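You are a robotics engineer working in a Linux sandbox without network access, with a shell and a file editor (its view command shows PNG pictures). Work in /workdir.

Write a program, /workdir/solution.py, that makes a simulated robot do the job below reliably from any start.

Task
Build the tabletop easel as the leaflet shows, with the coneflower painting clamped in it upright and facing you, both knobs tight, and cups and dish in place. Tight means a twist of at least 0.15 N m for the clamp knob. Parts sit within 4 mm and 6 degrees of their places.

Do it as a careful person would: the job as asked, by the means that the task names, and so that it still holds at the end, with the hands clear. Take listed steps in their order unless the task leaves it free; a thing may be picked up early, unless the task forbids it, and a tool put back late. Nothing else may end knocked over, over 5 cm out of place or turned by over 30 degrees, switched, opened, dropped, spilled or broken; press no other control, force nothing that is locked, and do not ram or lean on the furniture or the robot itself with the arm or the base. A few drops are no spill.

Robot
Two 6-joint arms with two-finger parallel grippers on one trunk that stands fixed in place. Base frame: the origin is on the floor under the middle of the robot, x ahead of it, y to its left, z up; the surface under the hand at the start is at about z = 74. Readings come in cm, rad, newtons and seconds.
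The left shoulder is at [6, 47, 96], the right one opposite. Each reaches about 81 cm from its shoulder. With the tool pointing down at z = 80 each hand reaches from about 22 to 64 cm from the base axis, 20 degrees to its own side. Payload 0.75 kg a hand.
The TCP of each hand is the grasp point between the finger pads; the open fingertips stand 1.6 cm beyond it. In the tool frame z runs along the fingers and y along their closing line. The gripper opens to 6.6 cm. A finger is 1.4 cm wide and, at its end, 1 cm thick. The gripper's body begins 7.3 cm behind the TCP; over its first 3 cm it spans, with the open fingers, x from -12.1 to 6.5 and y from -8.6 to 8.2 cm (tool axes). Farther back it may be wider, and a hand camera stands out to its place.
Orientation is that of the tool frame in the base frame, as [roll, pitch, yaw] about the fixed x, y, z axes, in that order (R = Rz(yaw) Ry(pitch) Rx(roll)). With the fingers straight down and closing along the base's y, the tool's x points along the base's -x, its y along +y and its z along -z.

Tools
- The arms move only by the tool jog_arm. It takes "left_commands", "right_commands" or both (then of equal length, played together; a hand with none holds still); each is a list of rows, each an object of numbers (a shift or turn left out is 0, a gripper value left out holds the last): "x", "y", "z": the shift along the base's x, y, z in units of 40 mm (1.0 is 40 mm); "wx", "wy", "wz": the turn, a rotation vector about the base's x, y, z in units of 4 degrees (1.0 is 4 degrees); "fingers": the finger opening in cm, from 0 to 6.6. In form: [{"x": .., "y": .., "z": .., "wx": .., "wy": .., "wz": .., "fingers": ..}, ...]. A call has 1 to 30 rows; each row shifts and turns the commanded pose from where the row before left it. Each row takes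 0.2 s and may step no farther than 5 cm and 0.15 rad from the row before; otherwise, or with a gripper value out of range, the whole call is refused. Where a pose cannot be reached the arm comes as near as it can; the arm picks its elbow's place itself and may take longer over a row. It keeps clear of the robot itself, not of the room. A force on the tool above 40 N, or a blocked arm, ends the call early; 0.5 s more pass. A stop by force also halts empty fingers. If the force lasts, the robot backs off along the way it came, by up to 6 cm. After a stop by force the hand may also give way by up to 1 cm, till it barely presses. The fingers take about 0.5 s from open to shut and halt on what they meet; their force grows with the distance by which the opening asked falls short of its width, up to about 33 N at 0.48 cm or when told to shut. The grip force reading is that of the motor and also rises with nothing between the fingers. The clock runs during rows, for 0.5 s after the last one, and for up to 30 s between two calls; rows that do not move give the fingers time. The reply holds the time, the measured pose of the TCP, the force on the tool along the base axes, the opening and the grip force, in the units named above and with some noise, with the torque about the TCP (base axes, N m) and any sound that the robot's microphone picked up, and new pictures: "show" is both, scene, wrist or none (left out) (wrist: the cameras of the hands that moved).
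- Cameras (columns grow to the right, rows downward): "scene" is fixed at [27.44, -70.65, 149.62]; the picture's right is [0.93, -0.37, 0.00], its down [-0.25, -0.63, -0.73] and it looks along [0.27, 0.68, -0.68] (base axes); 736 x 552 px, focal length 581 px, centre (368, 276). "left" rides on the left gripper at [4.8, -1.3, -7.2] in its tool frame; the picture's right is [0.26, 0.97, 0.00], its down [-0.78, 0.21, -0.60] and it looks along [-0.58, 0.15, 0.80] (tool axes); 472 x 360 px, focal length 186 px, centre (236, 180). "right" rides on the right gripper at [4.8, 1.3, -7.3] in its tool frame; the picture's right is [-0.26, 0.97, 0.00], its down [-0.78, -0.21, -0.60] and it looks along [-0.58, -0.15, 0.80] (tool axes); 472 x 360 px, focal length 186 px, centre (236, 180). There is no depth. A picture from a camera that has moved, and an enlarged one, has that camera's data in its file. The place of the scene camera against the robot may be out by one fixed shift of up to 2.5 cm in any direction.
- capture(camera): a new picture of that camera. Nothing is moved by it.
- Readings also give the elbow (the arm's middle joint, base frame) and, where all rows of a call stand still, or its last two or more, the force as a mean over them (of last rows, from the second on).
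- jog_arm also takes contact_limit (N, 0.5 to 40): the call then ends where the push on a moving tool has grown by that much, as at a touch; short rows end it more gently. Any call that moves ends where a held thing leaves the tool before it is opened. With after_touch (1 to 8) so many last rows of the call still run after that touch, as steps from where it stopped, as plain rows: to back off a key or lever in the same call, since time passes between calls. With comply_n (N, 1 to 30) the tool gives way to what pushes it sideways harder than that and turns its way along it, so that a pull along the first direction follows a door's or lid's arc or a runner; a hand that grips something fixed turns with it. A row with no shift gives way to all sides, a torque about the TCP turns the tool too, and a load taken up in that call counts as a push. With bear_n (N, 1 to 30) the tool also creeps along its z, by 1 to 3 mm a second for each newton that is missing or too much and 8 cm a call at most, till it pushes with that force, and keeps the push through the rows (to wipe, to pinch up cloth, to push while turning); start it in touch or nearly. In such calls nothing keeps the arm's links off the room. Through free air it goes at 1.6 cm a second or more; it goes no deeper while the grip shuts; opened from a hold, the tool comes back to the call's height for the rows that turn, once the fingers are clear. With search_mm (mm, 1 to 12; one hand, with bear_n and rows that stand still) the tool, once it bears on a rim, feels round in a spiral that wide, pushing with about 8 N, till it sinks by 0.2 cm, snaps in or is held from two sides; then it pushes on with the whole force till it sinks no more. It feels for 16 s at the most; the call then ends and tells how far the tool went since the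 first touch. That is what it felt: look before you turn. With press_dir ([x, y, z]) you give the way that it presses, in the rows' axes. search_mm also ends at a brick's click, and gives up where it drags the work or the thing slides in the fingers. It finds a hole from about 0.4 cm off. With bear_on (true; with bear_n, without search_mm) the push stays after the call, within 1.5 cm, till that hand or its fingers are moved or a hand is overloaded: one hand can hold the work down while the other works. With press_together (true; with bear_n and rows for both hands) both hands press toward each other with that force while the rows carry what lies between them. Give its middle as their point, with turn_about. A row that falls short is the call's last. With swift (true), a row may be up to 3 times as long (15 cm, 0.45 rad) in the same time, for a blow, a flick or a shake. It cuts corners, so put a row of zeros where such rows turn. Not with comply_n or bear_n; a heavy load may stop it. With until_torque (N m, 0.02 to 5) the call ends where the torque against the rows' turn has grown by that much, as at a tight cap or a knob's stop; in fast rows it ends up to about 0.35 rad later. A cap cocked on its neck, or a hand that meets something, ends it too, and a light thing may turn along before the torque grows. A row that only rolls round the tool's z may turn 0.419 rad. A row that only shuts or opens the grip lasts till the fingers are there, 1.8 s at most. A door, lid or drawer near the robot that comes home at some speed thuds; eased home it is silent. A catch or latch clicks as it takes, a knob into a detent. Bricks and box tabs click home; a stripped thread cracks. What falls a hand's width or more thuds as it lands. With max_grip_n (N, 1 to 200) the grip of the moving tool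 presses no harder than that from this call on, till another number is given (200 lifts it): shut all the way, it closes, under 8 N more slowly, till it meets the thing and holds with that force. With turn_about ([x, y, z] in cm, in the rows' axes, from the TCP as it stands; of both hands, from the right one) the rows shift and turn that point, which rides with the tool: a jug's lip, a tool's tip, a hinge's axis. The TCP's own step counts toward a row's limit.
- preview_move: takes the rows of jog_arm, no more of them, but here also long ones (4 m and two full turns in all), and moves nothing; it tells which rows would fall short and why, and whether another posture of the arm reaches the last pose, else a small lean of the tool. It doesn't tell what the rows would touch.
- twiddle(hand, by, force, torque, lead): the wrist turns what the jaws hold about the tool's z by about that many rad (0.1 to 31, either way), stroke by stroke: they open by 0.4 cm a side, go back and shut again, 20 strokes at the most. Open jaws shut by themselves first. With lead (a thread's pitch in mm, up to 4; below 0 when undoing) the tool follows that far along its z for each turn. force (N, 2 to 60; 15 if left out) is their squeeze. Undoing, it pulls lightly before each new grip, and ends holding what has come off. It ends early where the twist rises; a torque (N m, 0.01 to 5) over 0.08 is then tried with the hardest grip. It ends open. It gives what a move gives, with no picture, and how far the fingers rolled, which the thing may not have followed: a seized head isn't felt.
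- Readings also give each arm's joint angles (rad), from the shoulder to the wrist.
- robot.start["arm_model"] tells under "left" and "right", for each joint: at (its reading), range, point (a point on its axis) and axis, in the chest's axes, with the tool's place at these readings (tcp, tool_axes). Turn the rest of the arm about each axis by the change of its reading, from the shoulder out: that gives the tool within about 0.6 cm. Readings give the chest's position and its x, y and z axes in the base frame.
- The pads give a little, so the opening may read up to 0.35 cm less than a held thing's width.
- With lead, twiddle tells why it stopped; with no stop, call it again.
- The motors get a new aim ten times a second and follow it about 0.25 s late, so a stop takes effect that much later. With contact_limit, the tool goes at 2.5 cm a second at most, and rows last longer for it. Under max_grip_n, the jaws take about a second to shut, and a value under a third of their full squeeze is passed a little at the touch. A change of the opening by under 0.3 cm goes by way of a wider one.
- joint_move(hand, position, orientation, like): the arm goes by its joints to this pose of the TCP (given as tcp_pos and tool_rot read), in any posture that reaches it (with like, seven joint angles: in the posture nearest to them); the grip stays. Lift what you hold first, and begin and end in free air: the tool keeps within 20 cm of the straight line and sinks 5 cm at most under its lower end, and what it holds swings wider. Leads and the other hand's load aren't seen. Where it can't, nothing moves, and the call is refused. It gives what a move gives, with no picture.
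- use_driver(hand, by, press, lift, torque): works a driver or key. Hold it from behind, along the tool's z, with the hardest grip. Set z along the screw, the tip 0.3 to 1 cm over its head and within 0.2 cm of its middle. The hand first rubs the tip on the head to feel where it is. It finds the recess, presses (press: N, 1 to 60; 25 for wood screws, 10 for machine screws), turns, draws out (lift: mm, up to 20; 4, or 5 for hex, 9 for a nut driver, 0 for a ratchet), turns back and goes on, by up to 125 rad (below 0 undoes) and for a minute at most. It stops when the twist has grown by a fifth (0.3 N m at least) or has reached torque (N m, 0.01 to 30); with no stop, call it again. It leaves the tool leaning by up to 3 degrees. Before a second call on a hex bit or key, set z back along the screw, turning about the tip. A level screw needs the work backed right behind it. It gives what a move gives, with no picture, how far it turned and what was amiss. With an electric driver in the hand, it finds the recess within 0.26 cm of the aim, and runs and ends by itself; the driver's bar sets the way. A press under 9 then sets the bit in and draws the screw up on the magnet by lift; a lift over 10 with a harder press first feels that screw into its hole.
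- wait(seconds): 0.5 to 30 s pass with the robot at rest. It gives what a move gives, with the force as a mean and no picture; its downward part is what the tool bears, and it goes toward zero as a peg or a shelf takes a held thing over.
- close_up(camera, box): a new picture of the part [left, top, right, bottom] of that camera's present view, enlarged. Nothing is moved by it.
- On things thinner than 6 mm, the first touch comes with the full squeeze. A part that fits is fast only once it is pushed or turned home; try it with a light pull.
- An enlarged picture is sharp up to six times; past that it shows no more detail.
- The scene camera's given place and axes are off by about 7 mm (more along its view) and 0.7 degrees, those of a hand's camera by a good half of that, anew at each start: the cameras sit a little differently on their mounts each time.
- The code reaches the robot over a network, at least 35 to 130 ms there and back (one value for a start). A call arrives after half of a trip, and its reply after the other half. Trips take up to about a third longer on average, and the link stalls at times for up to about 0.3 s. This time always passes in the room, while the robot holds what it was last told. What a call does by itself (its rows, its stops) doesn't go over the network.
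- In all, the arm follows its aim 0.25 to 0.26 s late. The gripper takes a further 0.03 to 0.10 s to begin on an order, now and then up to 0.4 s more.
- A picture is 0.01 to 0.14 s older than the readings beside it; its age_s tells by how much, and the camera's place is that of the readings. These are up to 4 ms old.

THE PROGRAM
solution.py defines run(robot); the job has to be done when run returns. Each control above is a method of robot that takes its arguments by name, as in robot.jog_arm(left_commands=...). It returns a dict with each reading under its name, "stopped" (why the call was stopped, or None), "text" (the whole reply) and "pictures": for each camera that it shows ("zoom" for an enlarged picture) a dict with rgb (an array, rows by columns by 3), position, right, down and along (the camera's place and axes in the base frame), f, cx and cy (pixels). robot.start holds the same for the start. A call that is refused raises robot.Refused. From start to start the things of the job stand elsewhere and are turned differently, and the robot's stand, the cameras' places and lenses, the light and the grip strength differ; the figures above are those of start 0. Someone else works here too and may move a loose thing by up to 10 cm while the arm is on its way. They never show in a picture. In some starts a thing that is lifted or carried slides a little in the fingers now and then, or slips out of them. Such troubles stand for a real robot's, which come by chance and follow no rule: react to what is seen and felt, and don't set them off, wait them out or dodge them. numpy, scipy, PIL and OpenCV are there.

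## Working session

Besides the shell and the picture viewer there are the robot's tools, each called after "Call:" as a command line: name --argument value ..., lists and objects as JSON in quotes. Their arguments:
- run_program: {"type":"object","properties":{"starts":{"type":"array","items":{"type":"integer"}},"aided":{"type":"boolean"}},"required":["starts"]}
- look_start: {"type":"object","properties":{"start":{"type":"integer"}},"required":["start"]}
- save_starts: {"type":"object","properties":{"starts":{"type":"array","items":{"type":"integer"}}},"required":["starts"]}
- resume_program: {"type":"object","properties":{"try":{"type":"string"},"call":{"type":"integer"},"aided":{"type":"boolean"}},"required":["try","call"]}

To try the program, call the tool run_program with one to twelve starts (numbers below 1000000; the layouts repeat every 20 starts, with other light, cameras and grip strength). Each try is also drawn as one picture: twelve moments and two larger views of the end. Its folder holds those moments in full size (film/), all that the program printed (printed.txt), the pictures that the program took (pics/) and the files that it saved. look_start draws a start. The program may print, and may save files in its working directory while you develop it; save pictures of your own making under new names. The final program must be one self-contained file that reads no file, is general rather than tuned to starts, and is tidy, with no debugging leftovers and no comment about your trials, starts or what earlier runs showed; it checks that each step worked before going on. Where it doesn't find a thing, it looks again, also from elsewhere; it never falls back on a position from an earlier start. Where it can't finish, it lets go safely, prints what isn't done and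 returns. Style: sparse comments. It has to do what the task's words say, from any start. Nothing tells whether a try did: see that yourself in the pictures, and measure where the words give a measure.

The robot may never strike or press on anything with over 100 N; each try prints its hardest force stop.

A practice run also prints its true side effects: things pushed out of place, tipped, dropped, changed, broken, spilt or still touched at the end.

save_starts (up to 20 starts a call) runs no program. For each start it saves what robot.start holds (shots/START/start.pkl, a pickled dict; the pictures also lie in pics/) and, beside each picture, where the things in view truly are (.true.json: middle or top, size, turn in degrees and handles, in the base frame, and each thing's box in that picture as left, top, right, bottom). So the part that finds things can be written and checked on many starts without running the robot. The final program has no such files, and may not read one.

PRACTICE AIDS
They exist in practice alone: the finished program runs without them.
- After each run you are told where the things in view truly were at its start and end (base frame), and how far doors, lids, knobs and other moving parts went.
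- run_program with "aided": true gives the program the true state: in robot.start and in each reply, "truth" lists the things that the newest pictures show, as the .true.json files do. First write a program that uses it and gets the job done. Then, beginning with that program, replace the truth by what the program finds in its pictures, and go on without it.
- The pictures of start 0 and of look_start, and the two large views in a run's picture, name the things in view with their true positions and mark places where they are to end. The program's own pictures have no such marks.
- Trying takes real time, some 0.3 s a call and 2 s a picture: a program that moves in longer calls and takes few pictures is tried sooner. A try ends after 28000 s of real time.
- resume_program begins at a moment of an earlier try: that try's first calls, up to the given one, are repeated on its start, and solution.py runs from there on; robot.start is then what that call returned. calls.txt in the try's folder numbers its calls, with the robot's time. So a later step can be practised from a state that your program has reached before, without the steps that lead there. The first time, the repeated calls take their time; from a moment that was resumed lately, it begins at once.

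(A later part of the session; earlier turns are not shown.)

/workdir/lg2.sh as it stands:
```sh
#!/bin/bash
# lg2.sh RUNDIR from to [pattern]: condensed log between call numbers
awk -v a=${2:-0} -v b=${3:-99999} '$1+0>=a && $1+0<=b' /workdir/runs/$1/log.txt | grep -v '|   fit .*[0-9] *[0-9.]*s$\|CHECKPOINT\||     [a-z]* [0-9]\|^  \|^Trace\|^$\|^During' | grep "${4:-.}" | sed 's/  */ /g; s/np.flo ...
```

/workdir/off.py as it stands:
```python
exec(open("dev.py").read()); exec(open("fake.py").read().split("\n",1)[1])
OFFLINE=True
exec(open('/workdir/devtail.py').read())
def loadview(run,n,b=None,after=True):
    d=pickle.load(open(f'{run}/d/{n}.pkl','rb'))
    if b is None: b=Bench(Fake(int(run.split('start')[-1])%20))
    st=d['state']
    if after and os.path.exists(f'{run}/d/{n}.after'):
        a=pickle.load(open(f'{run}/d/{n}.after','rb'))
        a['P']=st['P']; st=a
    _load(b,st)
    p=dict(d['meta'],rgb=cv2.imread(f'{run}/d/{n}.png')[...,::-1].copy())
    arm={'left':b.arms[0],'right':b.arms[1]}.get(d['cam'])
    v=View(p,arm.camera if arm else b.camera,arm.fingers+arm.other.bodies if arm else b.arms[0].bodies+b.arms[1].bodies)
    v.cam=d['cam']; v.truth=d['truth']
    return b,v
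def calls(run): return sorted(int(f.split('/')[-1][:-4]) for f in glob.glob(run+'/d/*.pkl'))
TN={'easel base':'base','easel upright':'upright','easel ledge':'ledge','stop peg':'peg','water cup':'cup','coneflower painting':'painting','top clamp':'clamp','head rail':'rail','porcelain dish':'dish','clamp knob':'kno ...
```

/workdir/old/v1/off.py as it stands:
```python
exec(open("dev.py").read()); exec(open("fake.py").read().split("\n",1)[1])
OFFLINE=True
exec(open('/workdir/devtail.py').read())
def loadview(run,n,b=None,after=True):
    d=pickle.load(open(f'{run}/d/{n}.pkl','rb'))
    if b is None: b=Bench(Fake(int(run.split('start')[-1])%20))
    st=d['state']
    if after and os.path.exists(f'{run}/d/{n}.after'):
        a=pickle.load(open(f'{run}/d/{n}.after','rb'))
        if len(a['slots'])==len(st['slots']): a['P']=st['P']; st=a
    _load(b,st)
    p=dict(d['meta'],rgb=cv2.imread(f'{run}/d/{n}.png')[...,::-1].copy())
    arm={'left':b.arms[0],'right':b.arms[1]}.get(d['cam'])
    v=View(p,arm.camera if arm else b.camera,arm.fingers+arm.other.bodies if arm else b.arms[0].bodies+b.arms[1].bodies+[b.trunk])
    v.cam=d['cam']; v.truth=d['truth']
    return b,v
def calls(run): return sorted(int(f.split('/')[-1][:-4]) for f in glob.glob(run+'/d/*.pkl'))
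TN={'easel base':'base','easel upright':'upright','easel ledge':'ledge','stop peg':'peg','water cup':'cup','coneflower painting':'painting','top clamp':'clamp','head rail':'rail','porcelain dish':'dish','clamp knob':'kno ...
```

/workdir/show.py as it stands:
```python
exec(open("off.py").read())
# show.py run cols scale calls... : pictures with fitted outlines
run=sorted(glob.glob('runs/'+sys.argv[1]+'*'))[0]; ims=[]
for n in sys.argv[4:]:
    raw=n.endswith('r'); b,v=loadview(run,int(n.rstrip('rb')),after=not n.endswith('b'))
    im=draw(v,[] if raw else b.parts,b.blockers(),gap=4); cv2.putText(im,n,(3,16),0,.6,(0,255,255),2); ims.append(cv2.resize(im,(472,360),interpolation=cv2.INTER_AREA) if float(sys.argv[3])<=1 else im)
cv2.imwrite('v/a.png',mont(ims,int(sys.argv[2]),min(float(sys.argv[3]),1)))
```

```bash
cd /workdir; python show.py 029_start42 3 1 200 201 202 204 205 206; grep -n "^20[0-9] " runs/029_start42/log.txt | cut -c1-200 | head -30; grep "^\(199\|20[0-9]\) " runs/029_start42/moves.txt | cut -c1-250
```

```text
290:203 355|   fit [203] upright 0.83 n130 moved 0.09 0.3  0.12s
291:203 355| PLAN upright [('0.5', 'r', 'NoneType')]
292:203 355|    hold right [ 0.01  0.08 15.02] z [ 0.    0.71 -0.7 ] y [ 1. -0. -0.] q [ 1.41  0.52  1.59 -1.08  0.52  0.26]
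293:205 364|   fit [] upright 0.00 n0 moved 0.00 0.0 REJECT 0.00s
294:206 364|   fit [206] upright 0.80 n10 moved 1.06 3.6  0.20s
295:206 364|   fit [206] upright 0.07 n47 moved 0.00 0.0 REJECT 0.14s
296:206 364|   fit [206] upright 0.00 n0 moved 0.00 0.0 REJECT 0.01s
297:206 364|   fit [206] upright 0.19 n89 moved 0.00 0.0 REJECT 0.14s
298:206 364|   fit [206] upright 0.00 n0 moved 0.00 0.0 REJECT 0.01s
299:206 364|   fit [206] upright 0.14 n50 moved 0.00 0.0 REJECT 0.14s
300:206 364|   fit [206] upright 0.00 n0 moved 0.00 0.0 REJECT 0.01s
301:206 364|   fit [206] upright 0.99 n4 moved 4.56 17.3  0.13s
302:206 364|   fit [206] upright 0.00 n0 moved 0.00 0.0 REJECT 0.01s
303:206 364|   fit [206] upright 0.48 n25 moved 3.76 11.1  0.13s
304:206 364|   fit [206] upright 0.00 n0 moved 0.00 0.0 REJECT 0.01s
305:206 364|    rehold 0.00 0.03 0.00 0.10 0.00 0.08 0.00 0.00 0.00 0.00 0.00
306:206 364| MISHAP the upright is not in the hand as it should be
199 jog_arm ('r', [1.4, 0.52, 1.59, -1.08, 0.52, 0.25], [1.41, 0.49, 1.59, -1.09, 0.53, 0.26], [2.0, 13.6, -0.3], 1.32) 
200 jog_arm ('l', [-0.66, 0.47, 1.74, -0.85, 1.44, 1.28], [-0.66, 0.46, 1.74, -0.86, 1.43, 1.28], [0.0, -0.8, 1.2], 2.82) 
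201 jog_arm ('l', [-0.56, 0.46, 1.61, -0.8, 1.59, 1.23], [-0.56, 0.46, 1.6, -0.8, 1.6, 1.23], [-7.5, 5.0, -1.1], 2.82) 
202 jog_arm ('l', [0.01, -1.01, 2.15, -0.0, 1.3, 0.0], [0.0, -1.01, 2.15, 0.0, 1.29, -0.0], [2.0, 1.2, 5.1], 2.82) 
204 jog_arm ('r', [1.05, 0.5, 1.3, 0.0, 0.93, 0.92], [0.41, 0.61, 1.09, 0.84, 1.3, 1.84], [0.2, 0.5, -6.6], 1.27) 
205 jog_arm ('r', [0.42, 0.62, 1.1, 0.83, 1.3, 1.84], [0.41, 0.61, 1.09, 0.84, 1.3, 1.84], [-15.6, -6.5, -4.2], 1.27) 
207 jog_arm ('l', [-0.0, -1.01, 2.15, 0.0, 1.29, -0.0], [0.0, -1.01, 2.15, 0.0, 1.29, -0.0], [1.5, -2.0, 3.3], 3.79) 
208 jog_arm ('r', [0.41, 0.63, 1.1, 0.83, 1.3, 1.84], [0.41, 0.61, 1.09, 0.84, 1.3, 1.84], [-11.3, -5.7, -2.0], 1.27) 
209 jog_arm ('r', [0.2, 0.08, 0.99, 0.4, 0.94, 0.9], [-0.0, -0.46, 0.89, -0.0, 0.59, -0.0], [1.2, -0.3, -4.2], 1.27) Traceback (most recent call last):
  File "/workdir/show.py", line 5, in <module>
    raw=n.endswith('r'); b,v=loadview(run,int(n.rstrip('rb')),after=not n.endswith('b'))
                             ~~~~~~~~^^^^^^^^^^^^^^^^^^^^^^^^^^^^^^^^^^^^^^^^^^^^^^^^^^^
  File "<string>", line 5, in loadview
FileNotFoundError: [Errno 2] No such file or directory: 'runs/029_start42/d/200.pkl'
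```

```bash
cd /workdir; ls runs/029_start42/d | grep png | tr '\n' ' ' | tail -c 400; python show.py 029_start42 2 1 203 206b 221b 245b
```

```text
5.png 266.png 267.png 268.png 269.png 270.png 271.png 274.png 275.png 276.png 277.png 278.png 279.png 280.png 281.png 284.png 29.png 3.png 32.png 34.png 36.png 38.png 40.png 43.png 44.png 45.png 47.png 48.png 5.png 56.png 57.png 59.png 6.png 60.png 66.png 67.png 68.png 69.png 7.png 71.png 72.png 73.png 75.png 76.png 8.png 80.png 81.png 83.png 84.png 87.png 88.png 9.png 90.png 91.png 96.png 97.png 
```

View /workdir/v/a.png

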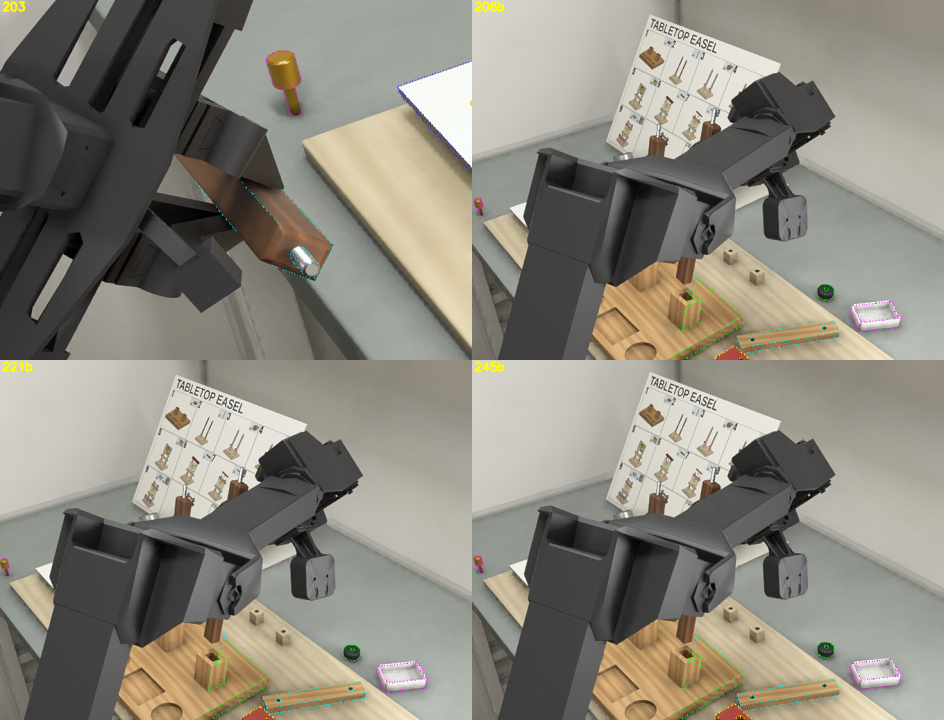

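```bash
cd /workdir; W=170 ./lg2.sh 029_start43 40 330 | grep -v "push to\|sight" | head -70
```

```text
44 122| SHOVE dish 7.5 right 0.0 [20. -3.83 0.4 16.32 -7.51 0.73]
56 147| shoved to [16.61 -8.04 0.64] [ 0.02 -0.02 -1. ]
56 147| SHOVE dish 6.5 right 0.0 [ 16.61 -8.04 0.64 16.61 -13.24 0.88]
65 173| ASIDE peg
65 173| PLAN peg [('8.4', 'l', 'Spot'), ('9.2', 'l', 'Spot'), ('9.2', 'l', 'Spot')]
65 173| hold left [0. 0. 0.85] z [-0.71 0. -0.71] y [ 0. -1. -0.] q [-0.63 0.82 1.29 0.12 0.28 -0.3 ]
75 207| closing, off by [ 0.03 -0.1 0.06] [ 2.4 -2.4 2.7]
76 208| gap 1.23 for 1.40
79 210| PLAN peg [('6.2', 'l', 'Spot'), ('7.0', 'l', 'Spot'), ('7.0', 'l', 'Spot')]
79 210| hold left [-0.23 0.01 0.67] z [-0.67 0.02 -0.74] y [-0.02 -1. -0. ] q [-0.64 1.07 0.89 0.17 0.46 -0.38]
91 228| EASEL 0.78 [-5.63 0.07] -0.1
91 228| STEP upright 1
91 228| PLAN upright [('8.3', 'l', 'tuple'), ('inf', 'l', 'NoneType'), ('inf', 'r', 'NoneType')]
91 228| hold left [ 0. 0. 15.] z [0. 1. 0.] y [-1. 0. -0.] q [-0.63 0.68 1.29 -0.15 1.16 -0.69]
95 243| PLAN upright [('6.7', 'l', 'tuple'), ('inf', 'l', 'NoneType'), ('inf', 'r', 'NoneType')]
95 243| hold left [ 0. 0. 12.] z [-0.97 0. 0.26] y [-0. -1. -0.] q [-0.8 0.5 1.63 0.19 0.89 -1.05]
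105 256| closing, off by [0.11 0.04 0.06] [ 4.3 -5.7 -5.3]
106 258| gap 1.89 for 1.98
109 260| PLAN upright [('5.8', 'l', 'tuple'), ('inf', 'l', 'NoneType')]
109 260| hold left [-0.18 0. 11.93] z [-0.97 -0.01 0.26] y [ 0.01 -1. -0. ] q [-0.78 0.61 1.58 0.21 0.83 -1.06]
109 260| to [ 0. 0. 15.] z [ 0. 0.71 -0.71] y [1. 0. 0.]
118 278| closing, off by [ 0.01 -0.01 0.01] [11.3 2.7 -6.1]
119 279| gap 1.35 for 1.38
124 289| PLAN upright [('1.1', 'r', 'NoneType')]
124 289| hold right [ 0.01 0.07 14.96] z [ 0.01 0.71 -0.71] y [ 1. -0.01 0. ] q [ 0.36 0.66 1.71 1.17 1.63 -0.89]
139 319| entered to 0.91 [-0.02 0.07] [-14.1 -13.1 -1.7]
154 337| place share 0.45 303
157 337| EASEL 0.76 [-5.44 0.02] -0.2
167 352| REST upright [ 0.04 -0.04 0.08 0.35 0.15 0.75]
170 352| EASEL 0.76 [-5.37 -0.07] -0.1
170 352| STEP upright -1
170 352| PLAN upright [('3.4', 'l', 'NoneType'), ('inf', 'r', 'NoneType')]
170 352| hold left [ 0. 0. 12.] z [ 0.97 0. -0.26] y [0. 1. 0.] q [-0.53 0.75 1.17 -0.21 1.48 -0.6 ]
182 379| closing, off by [-0. -0.08 0.07] [ 4.3 -2.9 -7.6]
183 380| gap 1.90 for 1.98
186 382| PLAN upright [('2.3', 'l', 'NoneType')]
186 382| hold left [ 0.03 -0.02 11.99] z [ 0.97 -0. -0.26] y [ 0. 1. -0.01] q [-0.55 0.76 1.29 -0.21 1.35 -0.61]
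203 422| entered to 0.87 [ 0.07 -0.09] [-6.9 17.6 1.2]
218 440| REST upright [-0.01 -0.04 0.1 0.09 0.12 0.79]
221 440| EASEL 0.81 [-5.36 -0.02] 0.1
221 440| STEP peg 1
221 440| PLAN peg [('2.2', 'l', 'NoneType'), ('inf', 'r', 'NoneType')]
221 440| hold left [0. 0. 0.85] z [-0. -0. -1.] y [ 1. -0. 0.] q [-0.58 0.41 1.7 -0.07 1.07 0.87]
233 475| closing, off by [0.04 0.04 0.04] [ 4. -3. -4.5]
234 476| gap 1.23 for 1.40
237 478| PLAN peg [('1.2', 'l', 'NoneType')]
237 478| hold left [-0. -0.01 0.87] z [ 0. 0.02 -1. ] y [ 1. -0.01 0. ] q [-0.58 0.48 1.73 -0.07 0.96 0.87]
259 509| entered to 0.17 [ 0.01 -0.51] [-6. 8.3 5.9]
274 525| entered to 0.75 [ 0.04 -0.02] [-4.9 8.8 4.4]
280 532| REST peg [-0.06 -0.01 -0. 2.88 -2.16 1.37]
283 532| EASEL 0.78 [-5.35 -0.05] -0.2
283 532| STEP peg -1
283 532| PLAN peg [('inf', 'l', 'NoneType'), ('inf', 'r', 'NoneType'), ('inf', 'l', 'tuple')]
283 532| MISHAP no way was found to bring the peg to its place
292 581| EASEL 0.80 [-5.32 -0.02] -0.2
292 581| STEP peg -1
292 581| PLAN peg [('inf', 'l', 'NoneType'), ('inf', 'r', 'NoneType'), ('inf', 'l', 'tuple')]
292 581| MISHAP no way was found to bring the peg to its place
303 630| EASEL 0.79 [-5.31 -0.01] -0.2
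306 630| CHECK upright 0.88 [-0.02 -0.01 0.03 -0.07 0.21 0.78]
309 630| CHECK upright 0.90 [-0.01 -0.03 0.07 -0.06 0.17 0.97]
311 630| CHECK peg 0.67 [ 0.02 0.01 0. -0.33 -3.78 2.84]
320 649| EASEL 0.81 [-5.31 -0.02] -0.3
320 649| STEP peg -1
320 649| PLAN peg [('inf', 'l', 'NoneType'), ('inf', 'r', 'NoneType'), ('inf', 'l', 'tuple')]
320 649| MISHAP no way was found to bring the peg to its place
326 682| EASEL 0.81 [-5.31 -0.01] -0.3
326 682| STEP peg -1
326 682| PLAN peg [('inf', 'l', 'NoneType'), ('inf', 'r', 'NoneType'), ('inf', 'l', 'tuple')]
326 682| MISHAP no way was found to bring the peg to its place
```

```bash
cd /workdir; W=170 ./lg2.sh 029_start49 700 1300 "HEIGHT\|strokes\|holding\|MISHAP\|STROKE False\|POKE" | head -70;  W=150 ./lg2.sh 029_start49 900 1100 "STROKE" | head -40
```

```text
749 1074| strokes left 120 [ 0.68 0.18 -0.71]
757 1110| holding down right [ 0.18 0.13 -0.97] -1.0215937821197798 [-2.2 -3.2 17.3]
759 1110| HEIGHT 0.677 easel [-5.36 0.21] -0.7 [(-95.0, 102.9)]
778 1158| HEIGHT 0.531 easel [-5.36 0.15] -0.9 [(-94.0, 102.8)]
796 1203| HEIGHT 0.423 easel [-5.36 0.14] -0.9 [(-93.0, 102.7)]
828 1278| strokes left 120 [ 0.68 0.18 -0.71]
834 1306| holding down right [ 0.17 0.2 -0.96] -1.0757318972668202 [-3. -4.8 17.9]
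836 1306| HEIGHT 0.357 easel [-5.34 0.26] -0.7 [(-92.0, 102.6)]
856 1355| HEIGHT 0.224 easel [-5.35 0.25] -0.7 [(-91.0, 102.5)]
873 1399| HEIGHT 0.123 easel [-5.35 0.24] -0.6 [(-91.0, 102.4)]
875 1407| STROKE False [ 0.11 -0.07 0.21] [-16.4 5.3 -4.4] raw 0.22 gap 4.11 twist 0.32
878 1419| STROKE False [0.09 0.06 0.16] [-16.6 5.2 -5.3] raw 0.18 gap 4.11 twist 0.28
896 1466| HEIGHT 0.053 easel [-5.4 0.3] -0.6 [(-77.0, 102.3)]
915 1514| HEIGHT 0.043 easel [-5.37 0.31] -0.8 [(135.0, 102.3)]
933 1558| HEIGHT 0.028 easel [-5.36 0.32] -0.8 [(135.0, 102.3)]
966 1635| strokes left 120 [ 0.68 0.18 -0.71]
972 1663| holding down right [ 0.27 0.05 -0.96] -1.0717716067166805 [-4.1 -6.1 18.9]
974 1663| HEIGHT 0.035 easel [-5.27 0.35] -1.0 [(135.0, 102.3)]
976 1672| STROKE False [ 0.19 -0.04 0.21] [-17. 5.4 -5. ] raw 0.25 gap 4.30 twist 0.35
980 1685| STROKE False [ 0.18 -0.05 0.11] [-17.4 5.4 -4.3] raw 0.25 gap 4.30 twist 0.37
999 1734| HEIGHT 0.021 easel [-5.31 0.35] -0.9 [(134.0, 102.3)]
1017 1780| HEIGHT 0.029 easel [-5.29 0.36] -0.9 [(134.0, 102.3)]
1035 1826| HEIGHT 0.035 easel [-5.21 0.35] -0.9 [(134.0, 102.3)]
1055 1874| HEIGHT 0.033 easel [-5.2 0.36] -0.9 [(134.0, 102.3)]
1073 1920| HEIGHT 0.056 easel [-5.18 0.38] -1.0 [(134.0, 102.3)]
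1106 1996| strokes left 120 [ 0.68 0.18 -0.71]
1111 2025| holding down right [ 0.08 0.17 -0.98] -1.0199153672367345 [-3. -3.9 14.4]
1113 2025| HEIGHT 0.055 easel [-5.16 0.46] -1.2 [(134.0, 102.3)]
1116 2035| STROKE False [ 0.26 -0.1 0.24] [-16.8 4.8 -3.5] raw 0.25 gap 4.28 twist 0.36
1119 2048| STROKE False [0.04 0.03 0.18] [-14.5 2.8 -3.2] raw 0.25 gap 4.28 twist 0.33
1139 2099| HEIGHT 0.041 easel [-5.21 0.46] -1.2 [(134.0, 102.3)]
1158 2145| HEIGHT 0.042 easel [-5.15 0.44] -1.2 [(134.0, 102.3)]
1176 2190| HEIGHT 0.052 easel [-5.21 0.46] -1.2 [(134.0, 102.3)]
1195 2238| HEIGHT 0.055 easel [-5.15 0.43] -1.2 [(134.0, 102.3)]
1214 2285| HEIGHT 0.057 easel [-5.14 0.43] -1.2 [(134.0, 102.3)]
1248 2361| MISHAP the knob does not get tight
1260 2375| strokes left 120 [ 0.68 0.18 -0.71]
1265 2399| holding down right [ 0.05 0.22 -0.97] -1.0306651735440084 [-3.1 -6.4 12. ]
1267 2399| HEIGHT 0.021 easel [-5.14 0.46] -1.2 [(134.0, 102.3)]
1269 2407| STROKE False [ 0.3 -0.09 0.38] [-18. 5.8 -4.2] raw 0.22 gap 4.30 twist 0.33
1272 2419| STROKE False [ 0.16 -0.03 0.21] [-17. 5.8 -4.4] raw 0.21 gap 4.30 twist 0.32
1292 2470| HEIGHT 0.012 easel [-5.1 0.47] -1.2 [(134.0, 102.3)]
900 1477| STROKE True [-0.04 0. 0.15] [-14.1 4.8 0.4] raw 0.26 gap 2.41 twist 0.34
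905 1492| STROKE True [0.13 0.06 0.03] [-15.6 4.8 0.7] raw 0.52 gap 2.43 twist 0.64
911 1508| STROKE True [0.16 0.01 0.02] [-15.5 5.1 0.3] raw 0.32 gap 2.52 twist 0.45
918 1523| STROKE True [-0.01 -0.09 0.09] [-15.6 5.2 0.5] raw 0.35 gap 2.53 twist 0.45
923 1537| STROKE True [ 0.01 -0.06 0.09] [-15.6 5. 0.4] raw 0.30 gap 2.53 twist 0.40
929 1552| STROKE True [ 0.05 -0.02 0.08] [-15.9 5.5 -0.2] raw 0.34 gap 2.51 twist 0.44
936 1568| STROKE True [ 0.01 -0.02 0.13] [-16.2 4.7 0.1] raw 0.30 gap 2.51 twist 0.40
942 1583| STROKE True [-0.05 0.01 0.11] [-16.5 5. -0.5] raw 0.24 gap 2.50 twist 0.33
947 1598| STROKE True [0.04 0.03 0.05] [-16.3 5.6 0.4] raw 0.29 gap 2.50 twist 0.41
976 1672| STROKE False [ 0.19 -0.04 0.21] [-17. 5.4 -5. ] raw 0.25 gap 4.30 twist 0.35
980 1685| STROKE False [ 0.18 -0.05 0.11] [-17.4 5.4 -4.3] raw 0.25 gap 4.30 twist 0.37
984 1698| STROKE True [-0.1 -0.03 0.1 ] [-16.4 4.8 -0.4] raw 0.25 gap 2.46 twist 0.34
989 1713| STROKE True [-0.03 -0.06 0.1 ] [-16.9 6. 0. ] raw 0.25 gap 2.52 twist 0.35
995 1728| STROKE True [-0.03 -0.1 0.07] [-16.8 5.4 -0.6] raw 0.27 gap 2.50 twist 0.37
1002 1744| STROKE True [0.12 0.02 0. ] [-16.7 5.6 0.7] raw 0.32 gap 2.53 twist 0.45
1008 1760| STROKE True [ 0.15 -0.03 -0.02] [-15.9 4.6 0.2] raw 0.32 gap 2.49 twist 0.45
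1013 1774| STROKE True [-0.05 -0.02 0.09] [-16.3 4.8 0.6] raw 0.29 gap 2.54 twist 0.39
1021 1791| STROKE True [ 0.12 0.03 -0.02] [-16.4 5.5 0.9] raw 0.30 gap 2.52 twist 0.43
1026 1805| STROKE True [ 0. -0.03 0.04] [-16.8 5.8 0.6] raw 0.28 gap 2.51 twist 0.39
1031 1820| STROKE True [ 0.1 -0.05 -0.02] [-16.6 5.3 1.2] raw 0.30 gap 2.50 twist 0.43
1039 1836| STROKE True [ 0.11 -0.08 0.02] [-15.9 5.5 -0.4] raw 0.32 gap 2.54 twist 0.44
1045 1853| STROKE True [ 0.11 -0.04 0.02] [-16.1 5.8 0.7] raw 0.31 gap 2.50 twist 0.43
1051 1868| STROKE True [ 0.09 -0.05 0.02] [-16.3 6.7 0.3] raw 0.28 gap 2.53 twist 0.40
1058 1883| STROKE True [ 0. -0.04 0.08] [-16.7 5.7 -0.6] raw 0.33 gap 2.49 twist 0.43
1064 1900| STROKE True [-0.03 -0.05 0.06] [-16.5 5.1 0. ] raw 0.25 gap 2.53 twist 0.36
1069 1914| STROKE True [ 0.1 -0.03 0.04] [-16.2 4.6 -0.5] raw 0.29 gap 2.52 twist 0.41
1077 1930| STROKE True [ 0.16 -0. -0.03] [-16.2 5.3 -0.2] raw 0.37 gap 2.50 twist 0.51
1082 1944| STROKE True [ 0.1 -0.01 0.03] [-16. 5. 0.2] raw 0.29 gap 2.51 twist 0.41
1087 1959| STROKE True [0.04 0. 0.07] [-15.4 4.8 0.5] raw 0.33 gap 2.51 twist 0.44
```

```bash
cd /workdir; for s in 56 40 52; do echo == $s; W=170 ./lg2.sh 029_start$s 500 2300 "HEIGHT\|strokes\|MISHAP\|STROKE\|POKE" | awk '/STROKE/{printf "%s%s/%s ", ($4=="False"?"i":""),$NF,$(NF-2); next} /HEIGHT/{print "\n" $1,$2,$3,$4,$(NF-1),$NF; next} {print "\n" $0}' | grep -v '^$' | paste -sd' ' | sed 's/\([0-9]* [0-9]*| \)/\n\1/g' | head -40; done
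```

```text
== 56

606 1038| strokes left 120 [ 0.84 0.22 -0.5 ] 
615 1071| HEIGHT 0.557 [(-25.0, 102.9)] 0.45/2.55 0.44/2.41 0.38/2.52  
635 1126| HEIGHT 0.457 [(-24.0, 102.8)] 0.42/2.60 0.39/2.40 0.46/2.57  
653 1180| HEIGHT 0.359 [(-23.0, 102.7)] 0.45/2.57 0.40/2.40 0.44/2.55  
691 1273| strokes left 120 [ 0.84 0.22 -0.5 ] 
701 1304| HEIGHT 0.256 [(-22.0, 102.6)] 0.45/2.60 0.41/2.42 0.46/2.58  
720 1359| HEIGHT 0.162 [(-20.0, 102.5)] i0.43/4.26 i0.41/4.26 0.48/2.54 0.47/2.41 0.37/2.57  
746 1442| HEIGHT 0.077 [(-20.0, 102.4)] 0.43/2.52 0.45/2.41 0.66/2.58  
767 1498| HEIGHT -0.011 [(-17.0, 102.3)] 0.53/2.40 0.49/2.51 0.45/2.47  
785 1550| HEIGHT -0.015 [(-89.0, 102.3)] 0.43/2.49 0.47/2.51 0.67/2.42  
806 1606| HEIGHT -0.021 [(-126.0, 102.3)] 0.85/2.54  
873 1722| strokes right 120 [-0.18 0.68 -0.71] 
880 1742| HEIGHT 0.580 [(-144.0, 102.9)] 0.29/2.39 0.30/2.55 0.32/2.57  
899 1793| HEIGHT 0.496 [(-143.0, 102.8)] 0.28/2.42 0.32/2.53 0.29/2.59  
916 1840| HEIGHT 0.410 [(-142.0, 102.7)] 0.25/2.41 0.27/2.56 0.26/2.57  
950 1920| strokes right 120 [-0.18 0.68 -0.71] 
958 1947| HEIGHT 0.310 [(-140.0, 102.6)] 0.28/2.41 0.28/2.56 0.33/2.54  
977 1997| HEIGHT 0.192 [(-138.0, 102.5)] i0.24/4.14 i0.30/4.14 0.28/2.43 0.32/2.58 0.31/2.53  
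1005 2075| HEIGHT 0.082 [(-137.0, 102.4)] 0.31/2.43 0.32/2.57 0.44/2.42  
1026 2128| HEIGHT -0.026 [(-128.0, 102.3)] 0.25/2.49 0.32/2.51 0.45/2.43  
1043 2174| HEIGHT -0.045 [(145.0, 102.3)] 0.45/2.44 0.27/2.45 0.31/2.49  
1061 2223| HEIGHT -0.054 [(46.0, 102.3)] 0.36/2.52 0.35/2.51 0.31/2.49  
1095 2302| strokes right 120 [-0.18 0.68 -0.71] 
1103 2330| HEIGHT -0.007 [(46.0, 102.3)] i0.31/4.31 i0.29/4.28 0.37/2.49 0.44/2.49 0.36/2.50  
1128 2405| HEIGHT -0.006 [(46.0, 102.3)] 0.39/2.51 0.35/2.49 0.35/2.50  
1147 2455| HEIGHT -0.009 [(46.0, 102.3)] 0.37/2.52 0.36/2.48 0.33/2.53  
1164 2502| HEIGHT -0.009 [(46.0, 102.3)] 0.41/2.50 0.41/2.48 0.36/2.51  
1183 2551| HEIGHT -0.013 [(46.0, 102.3)] 0.36/2.51 0.33/2.49 0.36/2.50  
1202 2601| HEIGHT -0.021 [(46.0, 102.3)] 0.37/2.49 0.41/2.48 0.34/2.51  
1236 2681| strokes right 120 [-0.18 0.68 -0.71] 
1245 2709| HEIGHT -0.004 [(46.0, 102.3)] i0.35/4.31 i0.27/4.31 0.39/2.50 0.39/2.50 0.35/2.52  
1270 2783| HEIGHT -0.015 [(46.0, 102.3)] 0.37/2.50 0.35/2.53 0.37/2.49  
1287 2830| HEIGHT -0.016 [(46.0, 102.3)] 0.41/2.48 0.34/2.46 0.40/2.54  
1306 2880| HEIGHT -0.022 [(46.0, 102.3)] 0.40/2.52 0.36/2.49 0.37/2.49  
1324 2928| HEIGHT -0.023 [(46.0, 102.3)] 0.38/2.52 0.35/2.51 0.44/2.52  
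1345 2980| HEIGHT -0.025 [(46.0, 102.3)] 0.33/2.49 0.39/2.51 0.32/2.50  
1379 3058| MISHAP the knob does not get tight 
1396 3086| strokes right 120 [-0.18 0.68 -0.71] 
1404 3109| HEIGHT -0.003 [(46.0, 102.3)] i0.30/4.33 i0.23/4.33 0.32/2.50 0.39/2.50 0.41/2.51  
== 40

626 1077| strokes left 60 [ 0.84 -0.22 -0.5 ] 
636 1108| HEIGHT 0.601 [(-138.0, 102.9)] 0.35/2.52 0.26/2.62 0.32/2.47 0.32/2.52 0.25/2.55 0.38/2.47  
671 1185| HEIGHT 0.496 [(-135.0, 102.8)] 0.17/2.47 0.33/2.59 0.30/2.49 0.38/2.50 0.34/2.57 0.35/2.51  
707 1263| HEIGHT 0.396 [(-133.0, 102.7)] 0.28/2.44 0.37/2.56 0.34/2.52 0.35/2.41 0.29/2.56 0.31/2.53  
760 1377| strokes left 60 [ 0.84 -0.22 -0.5 ] 
767 1405| HEIGHT 0.298 [(-130.0, 102.6)] 0.34/2.42 0.31/2.57 0.31/2.54 0.32/2.40 0.36/2.54 0.34/2.56  
806 1489| HEIGHT 0.172 [(-127.0, 102.5)] i0.33/4.50 i0.34/4.50 0.36/2.45 0.33/2.56 0.33/2.57 0.31/2.43 0.30/2.54 0.32/2.59  
849 1588| HEIGHT 0.078 [(-125.0, 102.4)] 0.35/2.42 0.33/2.56 0.38/2.58 0.38/2.44 0.36/2.52 0.49/2.56  
882 1660| HEIGHT -0.024 [(-123.0, 102.3)] 0.59/2.59 0.94/2.48 0.95/2.48  
952 1797| strokes right 120 [-0.22 0.84 -0.5 ] 
961 1823| HEIGHT 0.562 [(-15.0, 102.9)] 0.36/2.51 0.35/2.49 0.33/2.61  
981 1881| HEIGHT 0.493 [(-14.0, 102.8)] 0.37/2.45 0.37/2.51 0.36/2.58  
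1000 1936| HEIGHT 0.390 [(-11.0, 102.7)] 0.41/2.43 0.37/2.57 0.40/2.59  
1034 2022| strokes right 120 [-0.22 0.84 -0.5 ] 
1044 2053| HEIGHT 0.287 [(-10.0, 102.6)] 0.41/2.45 0.34/2.52 0.36/2.57  
1065 2112| HEIGHT 0.189 [(-8.0, 102.5)] i0.43/4.28 i0.42/4.28 0.43/2.42 0.41/2.56 0.40/2.56  
1097 2204| HEIGHT 0.078 [(-6.0, 102.4)] 0.41/2.41 0.35/2.56 0.43/2.45  
1118 2264| HEIGHT -0.014 [(9.0, 102.3)] 0.54/2.39 0.89/2.39 0.81/2.58  
1137 2319| HEIGHT -0.023 [(-149.0, 102.3)] 0.74/2.60  
1172 2394| MISHAP the dish is not where it was
== 52

538 839| strokes left 120 [ 0.84 0.22 -0.5 ] 
547 875| HEIGHT 0.565 [(-148.0, 102.9)] 0.37/2.43 0.41/2.52 0.32/2.55  
570 933| HEIGHT 0.477 [(-144.0, 102.8)] 0.37/2.43 0.36/2.54 0.30/2.57  
589 986| HEIGHT 0.382 [(-142.0, 102.7)] 0.32/2.45 0.30/2.53 0.33/2.60  
622 1078| strokes left 120 [ 0.84 0.22 -0.5 ] 
632 1117| HEIGHT 0.275 [(-141.0, 102.6)] 0.33/2.41 0.35/2.57 0.34/2.56  
654 1174| HEIGHT 0.177 [(-141.0, 102.5)] i0.30/4.24 i0.32/4.24 0.36/2.40 0.37/2.53 0.38/2.57  
685 1263| HEIGHT 0.076 [(-141.0, 102.4)] 0.37/2.39 0.31/2.55 0.43/2.40  
702 1312| HEIGHT -0.006 [(-127.0, 102.3)] 0.45/2.58 0.47/2.51 0.50/2.54  
721 1364| HEIGHT -0.010 [(87.0, 102.3)] 0.53/2.55 0.54/2.55  
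788 1502| strokes right 120 [-0.22 0.84 -0.5 ] 
796 1528| HEIGHT 0.598 [(-169.0, 102.9)] 0.39/2.57 0.39/2.51 0.37/2.44  
816 1583| HEIGHT 0.528 [(-170.0, 102.8)] 0.33/2.58 0.40/2.57 0.34/2.41  
833 1633| HEIGHT 0.440 [(-169.0, 102.7)] 0.38/2.54 0.38/2.55 0.41/2.40  
868 1722| strokes right 120 [-0.22 0.84 -0.5 ] 
873 1741| HEIGHT 0.326 [(-168.0, 102.6)] 0.38/2.56 0.34/2.47 0.36/2.49  
890 1791| HEIGHT 0.221 [(-166.0, 102.5)] 0.38/2.56 0.33/2.49 0.38/2.46  
908 1842| HEIGHT 0.153 [(-166.0, 102.4)] i0.36/4.37 i0.34/4.37 0.40/2.56 0.37/2.53 0.55/2.42  
932 1922| HEIGHT 0.067 [(-165.0, 102.3)] 0.75/2.53 0.74/2.54 
```

```bash
cd /workdir; ls runs/029_start43/*.pkl; cat t20.py; cat dev.py; sed -n 1,40p src/d_find.py
```

```text
runs/029_start43/ck_in_peg13.pkl
runs/029_start43/ck_in_upright1.pkl
runs/029_start43/ck_in_upright2.pkl
runs/029_start43/ck_seen.pkl
exec(open("off.py").read())
def ck(run,tag='seen',cls=None):
    s=pickle.load(open(f'runs/{run}/ck_{tag}.pkl','rb')); b=(cls or Builder)(Fake(int(run.split('start')[1])%20)); _load(b,s); return b
_log=log
def log(*a): pass
def why(b,p,pl):
    h=all_holds(p.name)
    return ' '.join('%s pick %d goal %d'%(a.name,np.isfinite(b.approaches(a,p,h)[0].min(1)).sum(),np.isfinite(b.deliveries(a,p,h,pl)[0].min(1)).sum()) for a in b.arms)
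def virtual(b):
    def pick(arm,p,G,w,q): arm.held=p; arm.width=w; p.parent=arm.hand; p.local=inv(G); print(arm.name[0],end='')
    def down(arm,p,s): arm.held=None; p.parent=None; p.local=s.T; print('_'+p.name[:3],end=' ')
    def over(arm,p,G,w,*a): arm.held=None; print('>',end=''); pick(arm.other,p,G,w,0)
    def shove(p):
        o=min((b.nudges if p.name=="painting" else b.pushes)(p),key=first,default=[np.inf])
        if o[0]==np.inf: raise Mishap('no push for '+p.name)
        print('[push %s %.0f %s]'%(p.name,o[0],(o[-1]-p.T)[:2,3].round(0)),end=''); p.local=o[-1]
    b.pick,b.set_down,b.hand_over,b.shove,b.inspect=pick,down,over,shove,lambda p:0; b.gauge_easel=lambda:True; b.deepen=lambda a,p:0; b.take_stock=lambda *a:0
def play(b):
    t=time.time(); virtual(b); b.base.local=b.board.T@shift(-5.65,0,0); b.base.placed=True
    try: b.make_room()
    except Mishap as e: print('\n  FAIL room',e)
    for name,side in ORDER:
        pl=b.place(name,side); p=b.choose(name,pl); print(' ',name[:3],end=':')
        try: b.free(p); b.fetch(p,pl)
        except Mishap as e: print('\n  FAIL',name,side,p.centre.round(1),'up',p.T[2,:3].round(2),why(b,p,pl),e)
        p.parent=None; p.local=pl.pose(); p.placed=True; b.arms[0].held=b.arms[1].held=None
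    print(' %.0fs'%(time.time()-t))
if __name__=='__main__':
    for run in sys.argv[1:]:
        b=ck(run); print('==',run,b.board.T[:2,3],[p.name for p in b.kit if not p.found]); play(b)
import os
os.environ["OMP_NUM_THREADS"]=os.environ["OPENBLAS_NUM_THREADS"]="1"
import pickle,json,sys,os,glob,time
for f in sorted(glob.glob('/workdir/src/[a-x]_*.py')): exec(compile(open(f).read(),f,'exec'))
from mont import mont
np.set_printoptions(precision=3,suppress=True,linewidth=160)
def draw(view,bodies,blockers=(),scale=1,gap=3):
    im=cv2.resize(np.ascontiguousarray(view.rgb[...,::-1]).astype(np.uint8),None,fx=scale,fy=scale,interpolation=cv2.INTER_CUBIC)
    for k,b in enumerate(bodies):
        uv=Outline(view,b,blockers,gap,2000).uv
        col=[(0,255,0),(255,255,0),(255,0,255),(255,0,0),(0,255,255)][k%5]
        for p in (uv+.5)*scale-.5: im[int(round(p[1])),int(round(p[0]))]=col; im[min(int(round(p[1]))+1,im.shape[0]-1),int(round(p[0]))]=col
    return im


# ---------------------------------------------------------------- finding the parts

# Logarithms of red to green, blue to green and brightness against the board's, then their spreads.
OAK = (0.13, -0.16, -0.1), (0.05, 0.08, 0.4)
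WHITE = (-0.06, 0.15, 0.15), (0.05, 0.07, 0.3)
TINTS = {'base': OAK, 'ledge': OAK, 'rail': OAK, 'dish': WHITE, 'painting': WHITE,
         'upright': ((0.21, -0.06, -0.7), (0.08, 0.1, 0.35)), 'clamp': ((0.62, 0.09, -0.35), (0.2, 0.15, 0.5)),
         'peg': ((0.17, -0.85, -0.3), (0.14, 0.35, 0.6)), 'cup': ((-0.06, 0.13, -0.55), (0.05, 0.1, 0.5)),
         'knob': ((-0.09, 0.18, -1.25), (0.08, 0.12, 0.4)), 'petal': ((0.06, -2.4, 0.1), (0.12, 1.0, 0.5)),
         'leaf': ((-0.7, -0.75, -0.65), (0.35, 0.5, 0.5))}
PICTURE = {'petal': box((-0.2,), (-1, 0.5, 2, 3.5), (5.5, 6.5)), 'leaf': box((-0.2,), (-3.4, -4.6), (2.9,)),
           'painting': box((-0.2,), (-7, -4, 3, 7), (0.7,))}
UPS = {'base': [Z], 'upright': [-X, -X, Y], 'painting': [-X], 'ledge': [Z, Z, Z, -Z, X, -X],
       'clamp': [Z, Z, Z, -Z, X, -X], 'rail': [Z, Z, X], 'dish': [Z, Z, Z, -Z], 'cup': [Z, Z, Z, X, -Z],
       'knob': [Z, -Z, X], 'peg': [Z, Z, -Z, X, X]}
FLIPS = {name: [turn(axis, 180, SHAPES[name].centre) for axis in axes]
         for name, axes in (('clamp', (X, Y, Z)), ('ledge', (Z,)), ('knob', (X,)), ('cup', (X,)), ('dish', (X,)))}
FLIPS['upright'] = [turn(Y, 180, Z * SHAFT / 2) @ turn(Z, 180), turn(Z, 90)]
KIT = ['base', 'upright', 'upright', 'painting', 'clamp', 'ledge', 'rail', 'dish', 'cup', 'cup', 'knob', 'knob', 'peg', 'peg']
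ROUND, TWOFOLD = ('cup', 'knob', 'peg'), ('rail', 'dish')
AROUND = np.float32(turn(Z, np.arange(0, 360, 15))[:, :3, 0])
SIGHTS = unit(RANDOM.normal(size=(150, 3)))


def tints(view):
    r, g, b = np.log(cv2.GaussianBlur(view.rgb, (0, 0), 0.7) + 6).transpose(2, 0, 1)
    return np.dstack([r - g, b - g, (r + g) / 2])


def silhouette(view, bodies):
    mask = np.zeros(view.size[::-1], np.uint8)
    for body in bodies:
        for solid in body.shape.solids:
            local = apply(inv(view.camera.T) @ body.T, solid.corners)
            if local[:, 2].max() > 1:
                uv = view.pixels(np.maximum(local, (-np.inf, -np.inf, 1))).round().astype(np.int32)
                cv2.fillConvexPoly(mask, cv2.convexHull(uv), 1)
    return mask
```

```bash
cd /workdir; W=170 ./lg2.sh 029_start55 480 700 | grep -v "push to" | head -70
```

```text
484 754| closing, off by [-0.08 0.03 0.08] [ 7.2 0. -6.3]
485 754| gap 2.30 for 2.40
488 756| PLAN rail [('1.8', 'r', 'NoneType')]
488 756| hold right [0. 6.64 0.88] z [ 0.01 -0.51 -0.86] y [1. 0.01 0. ] q [ 0. 0.64 1.64 0.67 0.92 -1.95]
498 768| sight 6 off [-0. -0.13 1.42] [ 0.01 -0.13 1.48] [-0.31 -0.27 0.04]
507 775| sight 6 off [0.01 0.05 0.58] [0.04 0.05 0.58] [-0.04 0.15 0.15]
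519 786| sight 6 off [ 0.1 -0.06 0.29] [ 0.06 -0.06 0.31] [-0.11 0.05 -0.19]
520 790| entered to 1.02 [ 0.13 -0.02] [23.4 11.7 6. ]
527 797| place share 0.57 234
529 797| EASEL 0.75 [-5.58 -0.07] -0.1
529 797| REST rail [ 0.19 -0.09 -0.02 0.17 0.28 -0.86]
531 797| EASEL 0.78 [-5.59 -0.07] -0.1
531 797| STEP knob 1
531 797| PLAN knob [('4.0', 'r', 'NoneType'), ('inf', 'l', 'NoneType')]
531 797| hold right [0. 0. 1.05] z [-0.68 0.18 -0.71] y [-0.26 -0.97 -0. ] q [ 0.46 0.86 1.27 -0.47 0.21 0.6 ]
541 820| closing, off by [-0.05 0.02 0.07] [-15.1 -8.2 5.1]
542 822| gap 2.51 for 2.68
545 824| PLAN knob [('1.0', 'r', 'NoneType')]
545 824| hold right [-0.04 0.01 0.97] z [-0.69 0.19 -0.7 ] y [-0.27 -0.96 -0. ] q [ 0.45 1.1 0.89 -0.27 0.36 0.37]
552 835| sight 3 off [-0.17 -0.13 2.9 ] [ 0. -0.02 0.06]
556 838| sight 3 off [0.11 0.03 0.65] [ 0.3 0.18 -0.58]
560 841| sight 3 off [0.04 0.04 0.33] [ 0.38 0.37 -0.5 ]
562 848| on stud [-0. -0.07 0.74 0.01 -0.01 -0.51] [-10.5 -12.9 -4.1]
563 849| SOUND heard: thud
567 851| REST knob [ 0. -0.14 0.89 -2.06 4.58 -28.94]
567 851| MISHAP the knob is not home
573 862| EASEL 0.78 [-5.59 -0.07] -0.1
575 862| trace knob 0.00 192 0.12 -0.34
575 862| trace knob 0.45 223 0.12 0.22
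578 874| EASEL 0.83 [-5.59 -0.06] -0.1
580 874| trace knob 0.00 218 0.20 -0.16
580 874| trace knob 0.45 246 0.20 0.16
590 881| EASEL 0.79 [-5.59 -0.06] -0.1
590 881| STEP knob 1
594 899| MISHAP the knob can be neither gripped nor pushed
609 928| EASEL 0.75 [-5.59 -0.05] -0.1
612 928| CHECK upright 0.68 [ 0.02 0.02 -0.05 0.05 -0.02 0.58]
615 928| CHECK upright 0.67 [ 0.02 0. -0. 0.03 0.14 -0.45]
618 928| CHECK peg 0.83 [ 0.11 0.02 -0.04 1.24 -4.55 4.65]
621 928| CHECK peg 0.77 [ 0.06 0.06 0.02 -1.98 -3.77 -1.83]
624 928| CHECK ledge 0.70 [ 0.06 -0.03 0.13 -0.06 -4.38 -0.07]
627 928| CHECK painting 0.72 [ 0.18 -0.08 0.04 -0.27 4.64 0.11]
630 928| CHECK clamp 0.66 [-0.03 0.01 0.07 -0.08 3.72 0.07]
633 928| CHECK rail 0.78 [ 0.1 0.03 0.09 -0.04 -0.46 0.03]
646 949| EASEL 0.81 [-5.59 -0.05] -0.1
646 949| STEP knob 1
650 964| MISHAP the knob can be neither gripped nor pushed
662 979| EASEL 0.81 [-5.59 -0.05] -0.1
662 979| STEP knob 1
666 994| MISHAP the knob can be neither gripped nor pushed
681 1023| EASEL 0.78 [-5.59 -0.05] -0.1
684 1023| CHECK upright 0.74 [ 0.01 0.02 -0.03 0.21 0.14 0.19]
687 1023| CHECK upright 0.63 [ 0.03 -0.02 -0.03 0. 0.15 0.71]
690 1023| CHECK peg 0.76 [ 0.05 0.03 -0.06 0.55 -5.39 7.13]
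693 1023| CHECK peg 0.78 [ 0.1 0.02 0.02 -4.75 -6.13 -1.86]
696 1023| CHECK ledge 0.67 [ 0.07 -0.05 0.08 -0.1 -4.36 -0.14]
699 1023| CHECK painting 0.66 [ 0.16 -0.06 0.05 -0.05 4.9 -0.02]
```

```bash
cd /workdir; python show.py 029_start55 3 1 554 555 558 559 565 566 ; grep "^\(56[0-4]\) " runs/029_start55/moves.txt | cut -c1-250; for s in 40 52 49 56; do W=150 ./lg2.sh 029_start$s 400 2000 "on stud\|REST knob"; done; grep -h "on stud\|REST knob" runs/028_*/log.txt | cut -c1-120
```

```text
561 jog_arm ('r', [0.7, 0.59, 0.93, 0.4, 0.94, -0.37], [0.71, 0.57, 0.93, 0.41, 0.94, -0.37], [16.2, 12.7, 5.7], 2.51) 
562 jog_arm ('r', [0.85, 0.6, 0.88, -0.14, 0.98, 0.41], [0.86, 0.61, 0.86, -0.15, 0.99, 0.42], [-10.5, -12.9, -4.1], 2.47) 
563 jog_arm ('r', [0.86, 0.61, 0.88, -0.15, 0.98, 0.41], [0.86, 0.61, 0.86, -0.15, 0.99, 0.42], [-6.3, -7.9, -1.9], 3.39) 
564 jog_arm ('r', [0.87, 0.49, 0.95, -0.16, 1.03, 0.42], [0.87, 0.45, 0.95, -0.16, 1.03, 0.42], [12.9, 14.8, 3.8], 3.39) 
622 1073| on stud [-0.01 -0.06 0.57 0.01 -0. -0.52] [-12.7 -14.8 -4.5]
626 1077| REST knob [ -0.06 -0. 0.59 0.4 1.49 -31.03]
947 1794| on stud [-0.06 -0.01 0.58 0.01 -0. -1.04] [-3.8 -3.4 -0.5]
952 1797| REST knob [ -0.06 0.09 0.58 0.58 1.96 -61.35]
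533 836| on stud [ 0.03 -0.1 0.58 0.01 -0. -0.52] [-11.7 -16.3 -6.3]
538 839| REST knob [ -0.04 -0.08 0.57 -1.01 1.52 -30.39]
783 1499| on stud [ 0.01 -0.1 0.54 0.01 -0. -0.53] [ -7.7 -13.9 -3.9]
788 1502| REST knob [ -0.05 -0.03 0.57 0.14 1.69 -26.79]
744 1071| on stud [-0.3 -0.18 0.77 -0.01 -0.01 -1.04] [-17.6 5.3 -2.7]
749 1074| REST knob [ -0.17 -0.18 0.66 -1.95 -0.25 -58.12]
601 1033| on stud [-0. -0.07 0.59 0.01 -0. -0.52] [ -5.6 -15.6 -1.1]
606 1038| REST knob [ -0.02 -0. 0.56 0.76 -0.32 -30.05]
868 1719| on stud [-0.06 -0. 0.56 -0. -0.01 -0.53] [-11.5 9.5 -0.6]
873 1722| REST knob [ -0.03 0.06 0.59 -0.55 0.65 -31.31]
667 1008|    on stud [-0.08 -0.26  0.62  0.01  0.01 -1.05] [-17.    9.   -3.4]
671 1012|    REST knob [ -0.06  -0.23   0.64  -0.18   0.99 -60.31]
1006 1739|    on stud [ 0.    0.05  0.64  0.01  0.   -0.52] [-11.5 -10.9  -4.1]
1010 1743|    REST knob [  0.01   0.04   0.64   0.31   1.67 -29.66]
570 805|    on stud [-0.08 -0.09  0.61 -0.01  0.   -0.52] [-12.5   6.3   0.1]
576 809|    REST knob [  0.03  -0.01   0.51  -3.05   0.08 -36.33]
1161 1954|    on stud [ 0.08 -0.11  0.58  0.01 -0.   -0.52] [ -9.3 -14.5  -2.6]
1167 1958|    REST knob [ -0.03   0.04   0.64   0.61   1.99 -34.15]
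765 1201|    on stud [-0.04 -0.    0.56 -0.01 -0.   -1.04] [-16.3  11.3  -8.2]
770 1206|    REST knob [ -0.05  -0.05   0.58  -2.14   0.56 -57.71]
1045 1907|    on stud [-0.03 -0.05  0.58 -0.01 -0.   -0.51] [-10.9   9.4   0. ]
1050 1912|    REST knob [ -0.05  -0.03   0.58  -0.39   0.87 -28.89]
544 799|    on stud [-0.01 -0.02  0.59 -0.01 -0.   -1.04] [-18.7  11.4  -5.7]
549 804|    REST knob [ -0.03  -0.07   0.61  -1.76   0.27 -58.78]
854 1495|    on stud [ 0.01 -0.02  0.59  0.01  0.   -0.51] [ -9.6 -14.1  -3.5]
859 1501|    REST knob [ -0.04   0.01   0.59   0.49   1.58 -30.4 ]
562 831|    on stud [-0.02  0.01  0.63 -0.01  0.   -1.04] [-9.6  3.1 -1.1]
566 835|    REST knob [ -0.01   0.01   0.62  -1.44   0.52 -59.47]
796 1395|    on stud [-0.04 -0.01  0.55 -0.    0.   -1.04] [-17.3  10.9  -4.2]
801 1400|    REST knob [ -0.01  -0.03   0.55  -0.53   0.6  -59.95]
706 1122|    on stud [ 0.18 -0.25  0.55  0.01  0.01 -0.53] [ -8.8 -19.   -4.8]
711 1126|    REST knob [ -0.01   0.     0.59  -0.55   1.95 -30.18]
1199 2232|    on stud [-0.    0.03  0.5   0.01  0.01 -0.5 ] [-9.6 -9.8 -4.6]
1203 2236|    REST knob [ -0.06  -0.01   0.52   0.94   1.52 -27.91]
590 805|    on stud [-0.31 -0.78  0.73 -0.03  0.   -1.05] [-6.1  1.6  1.8]
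```

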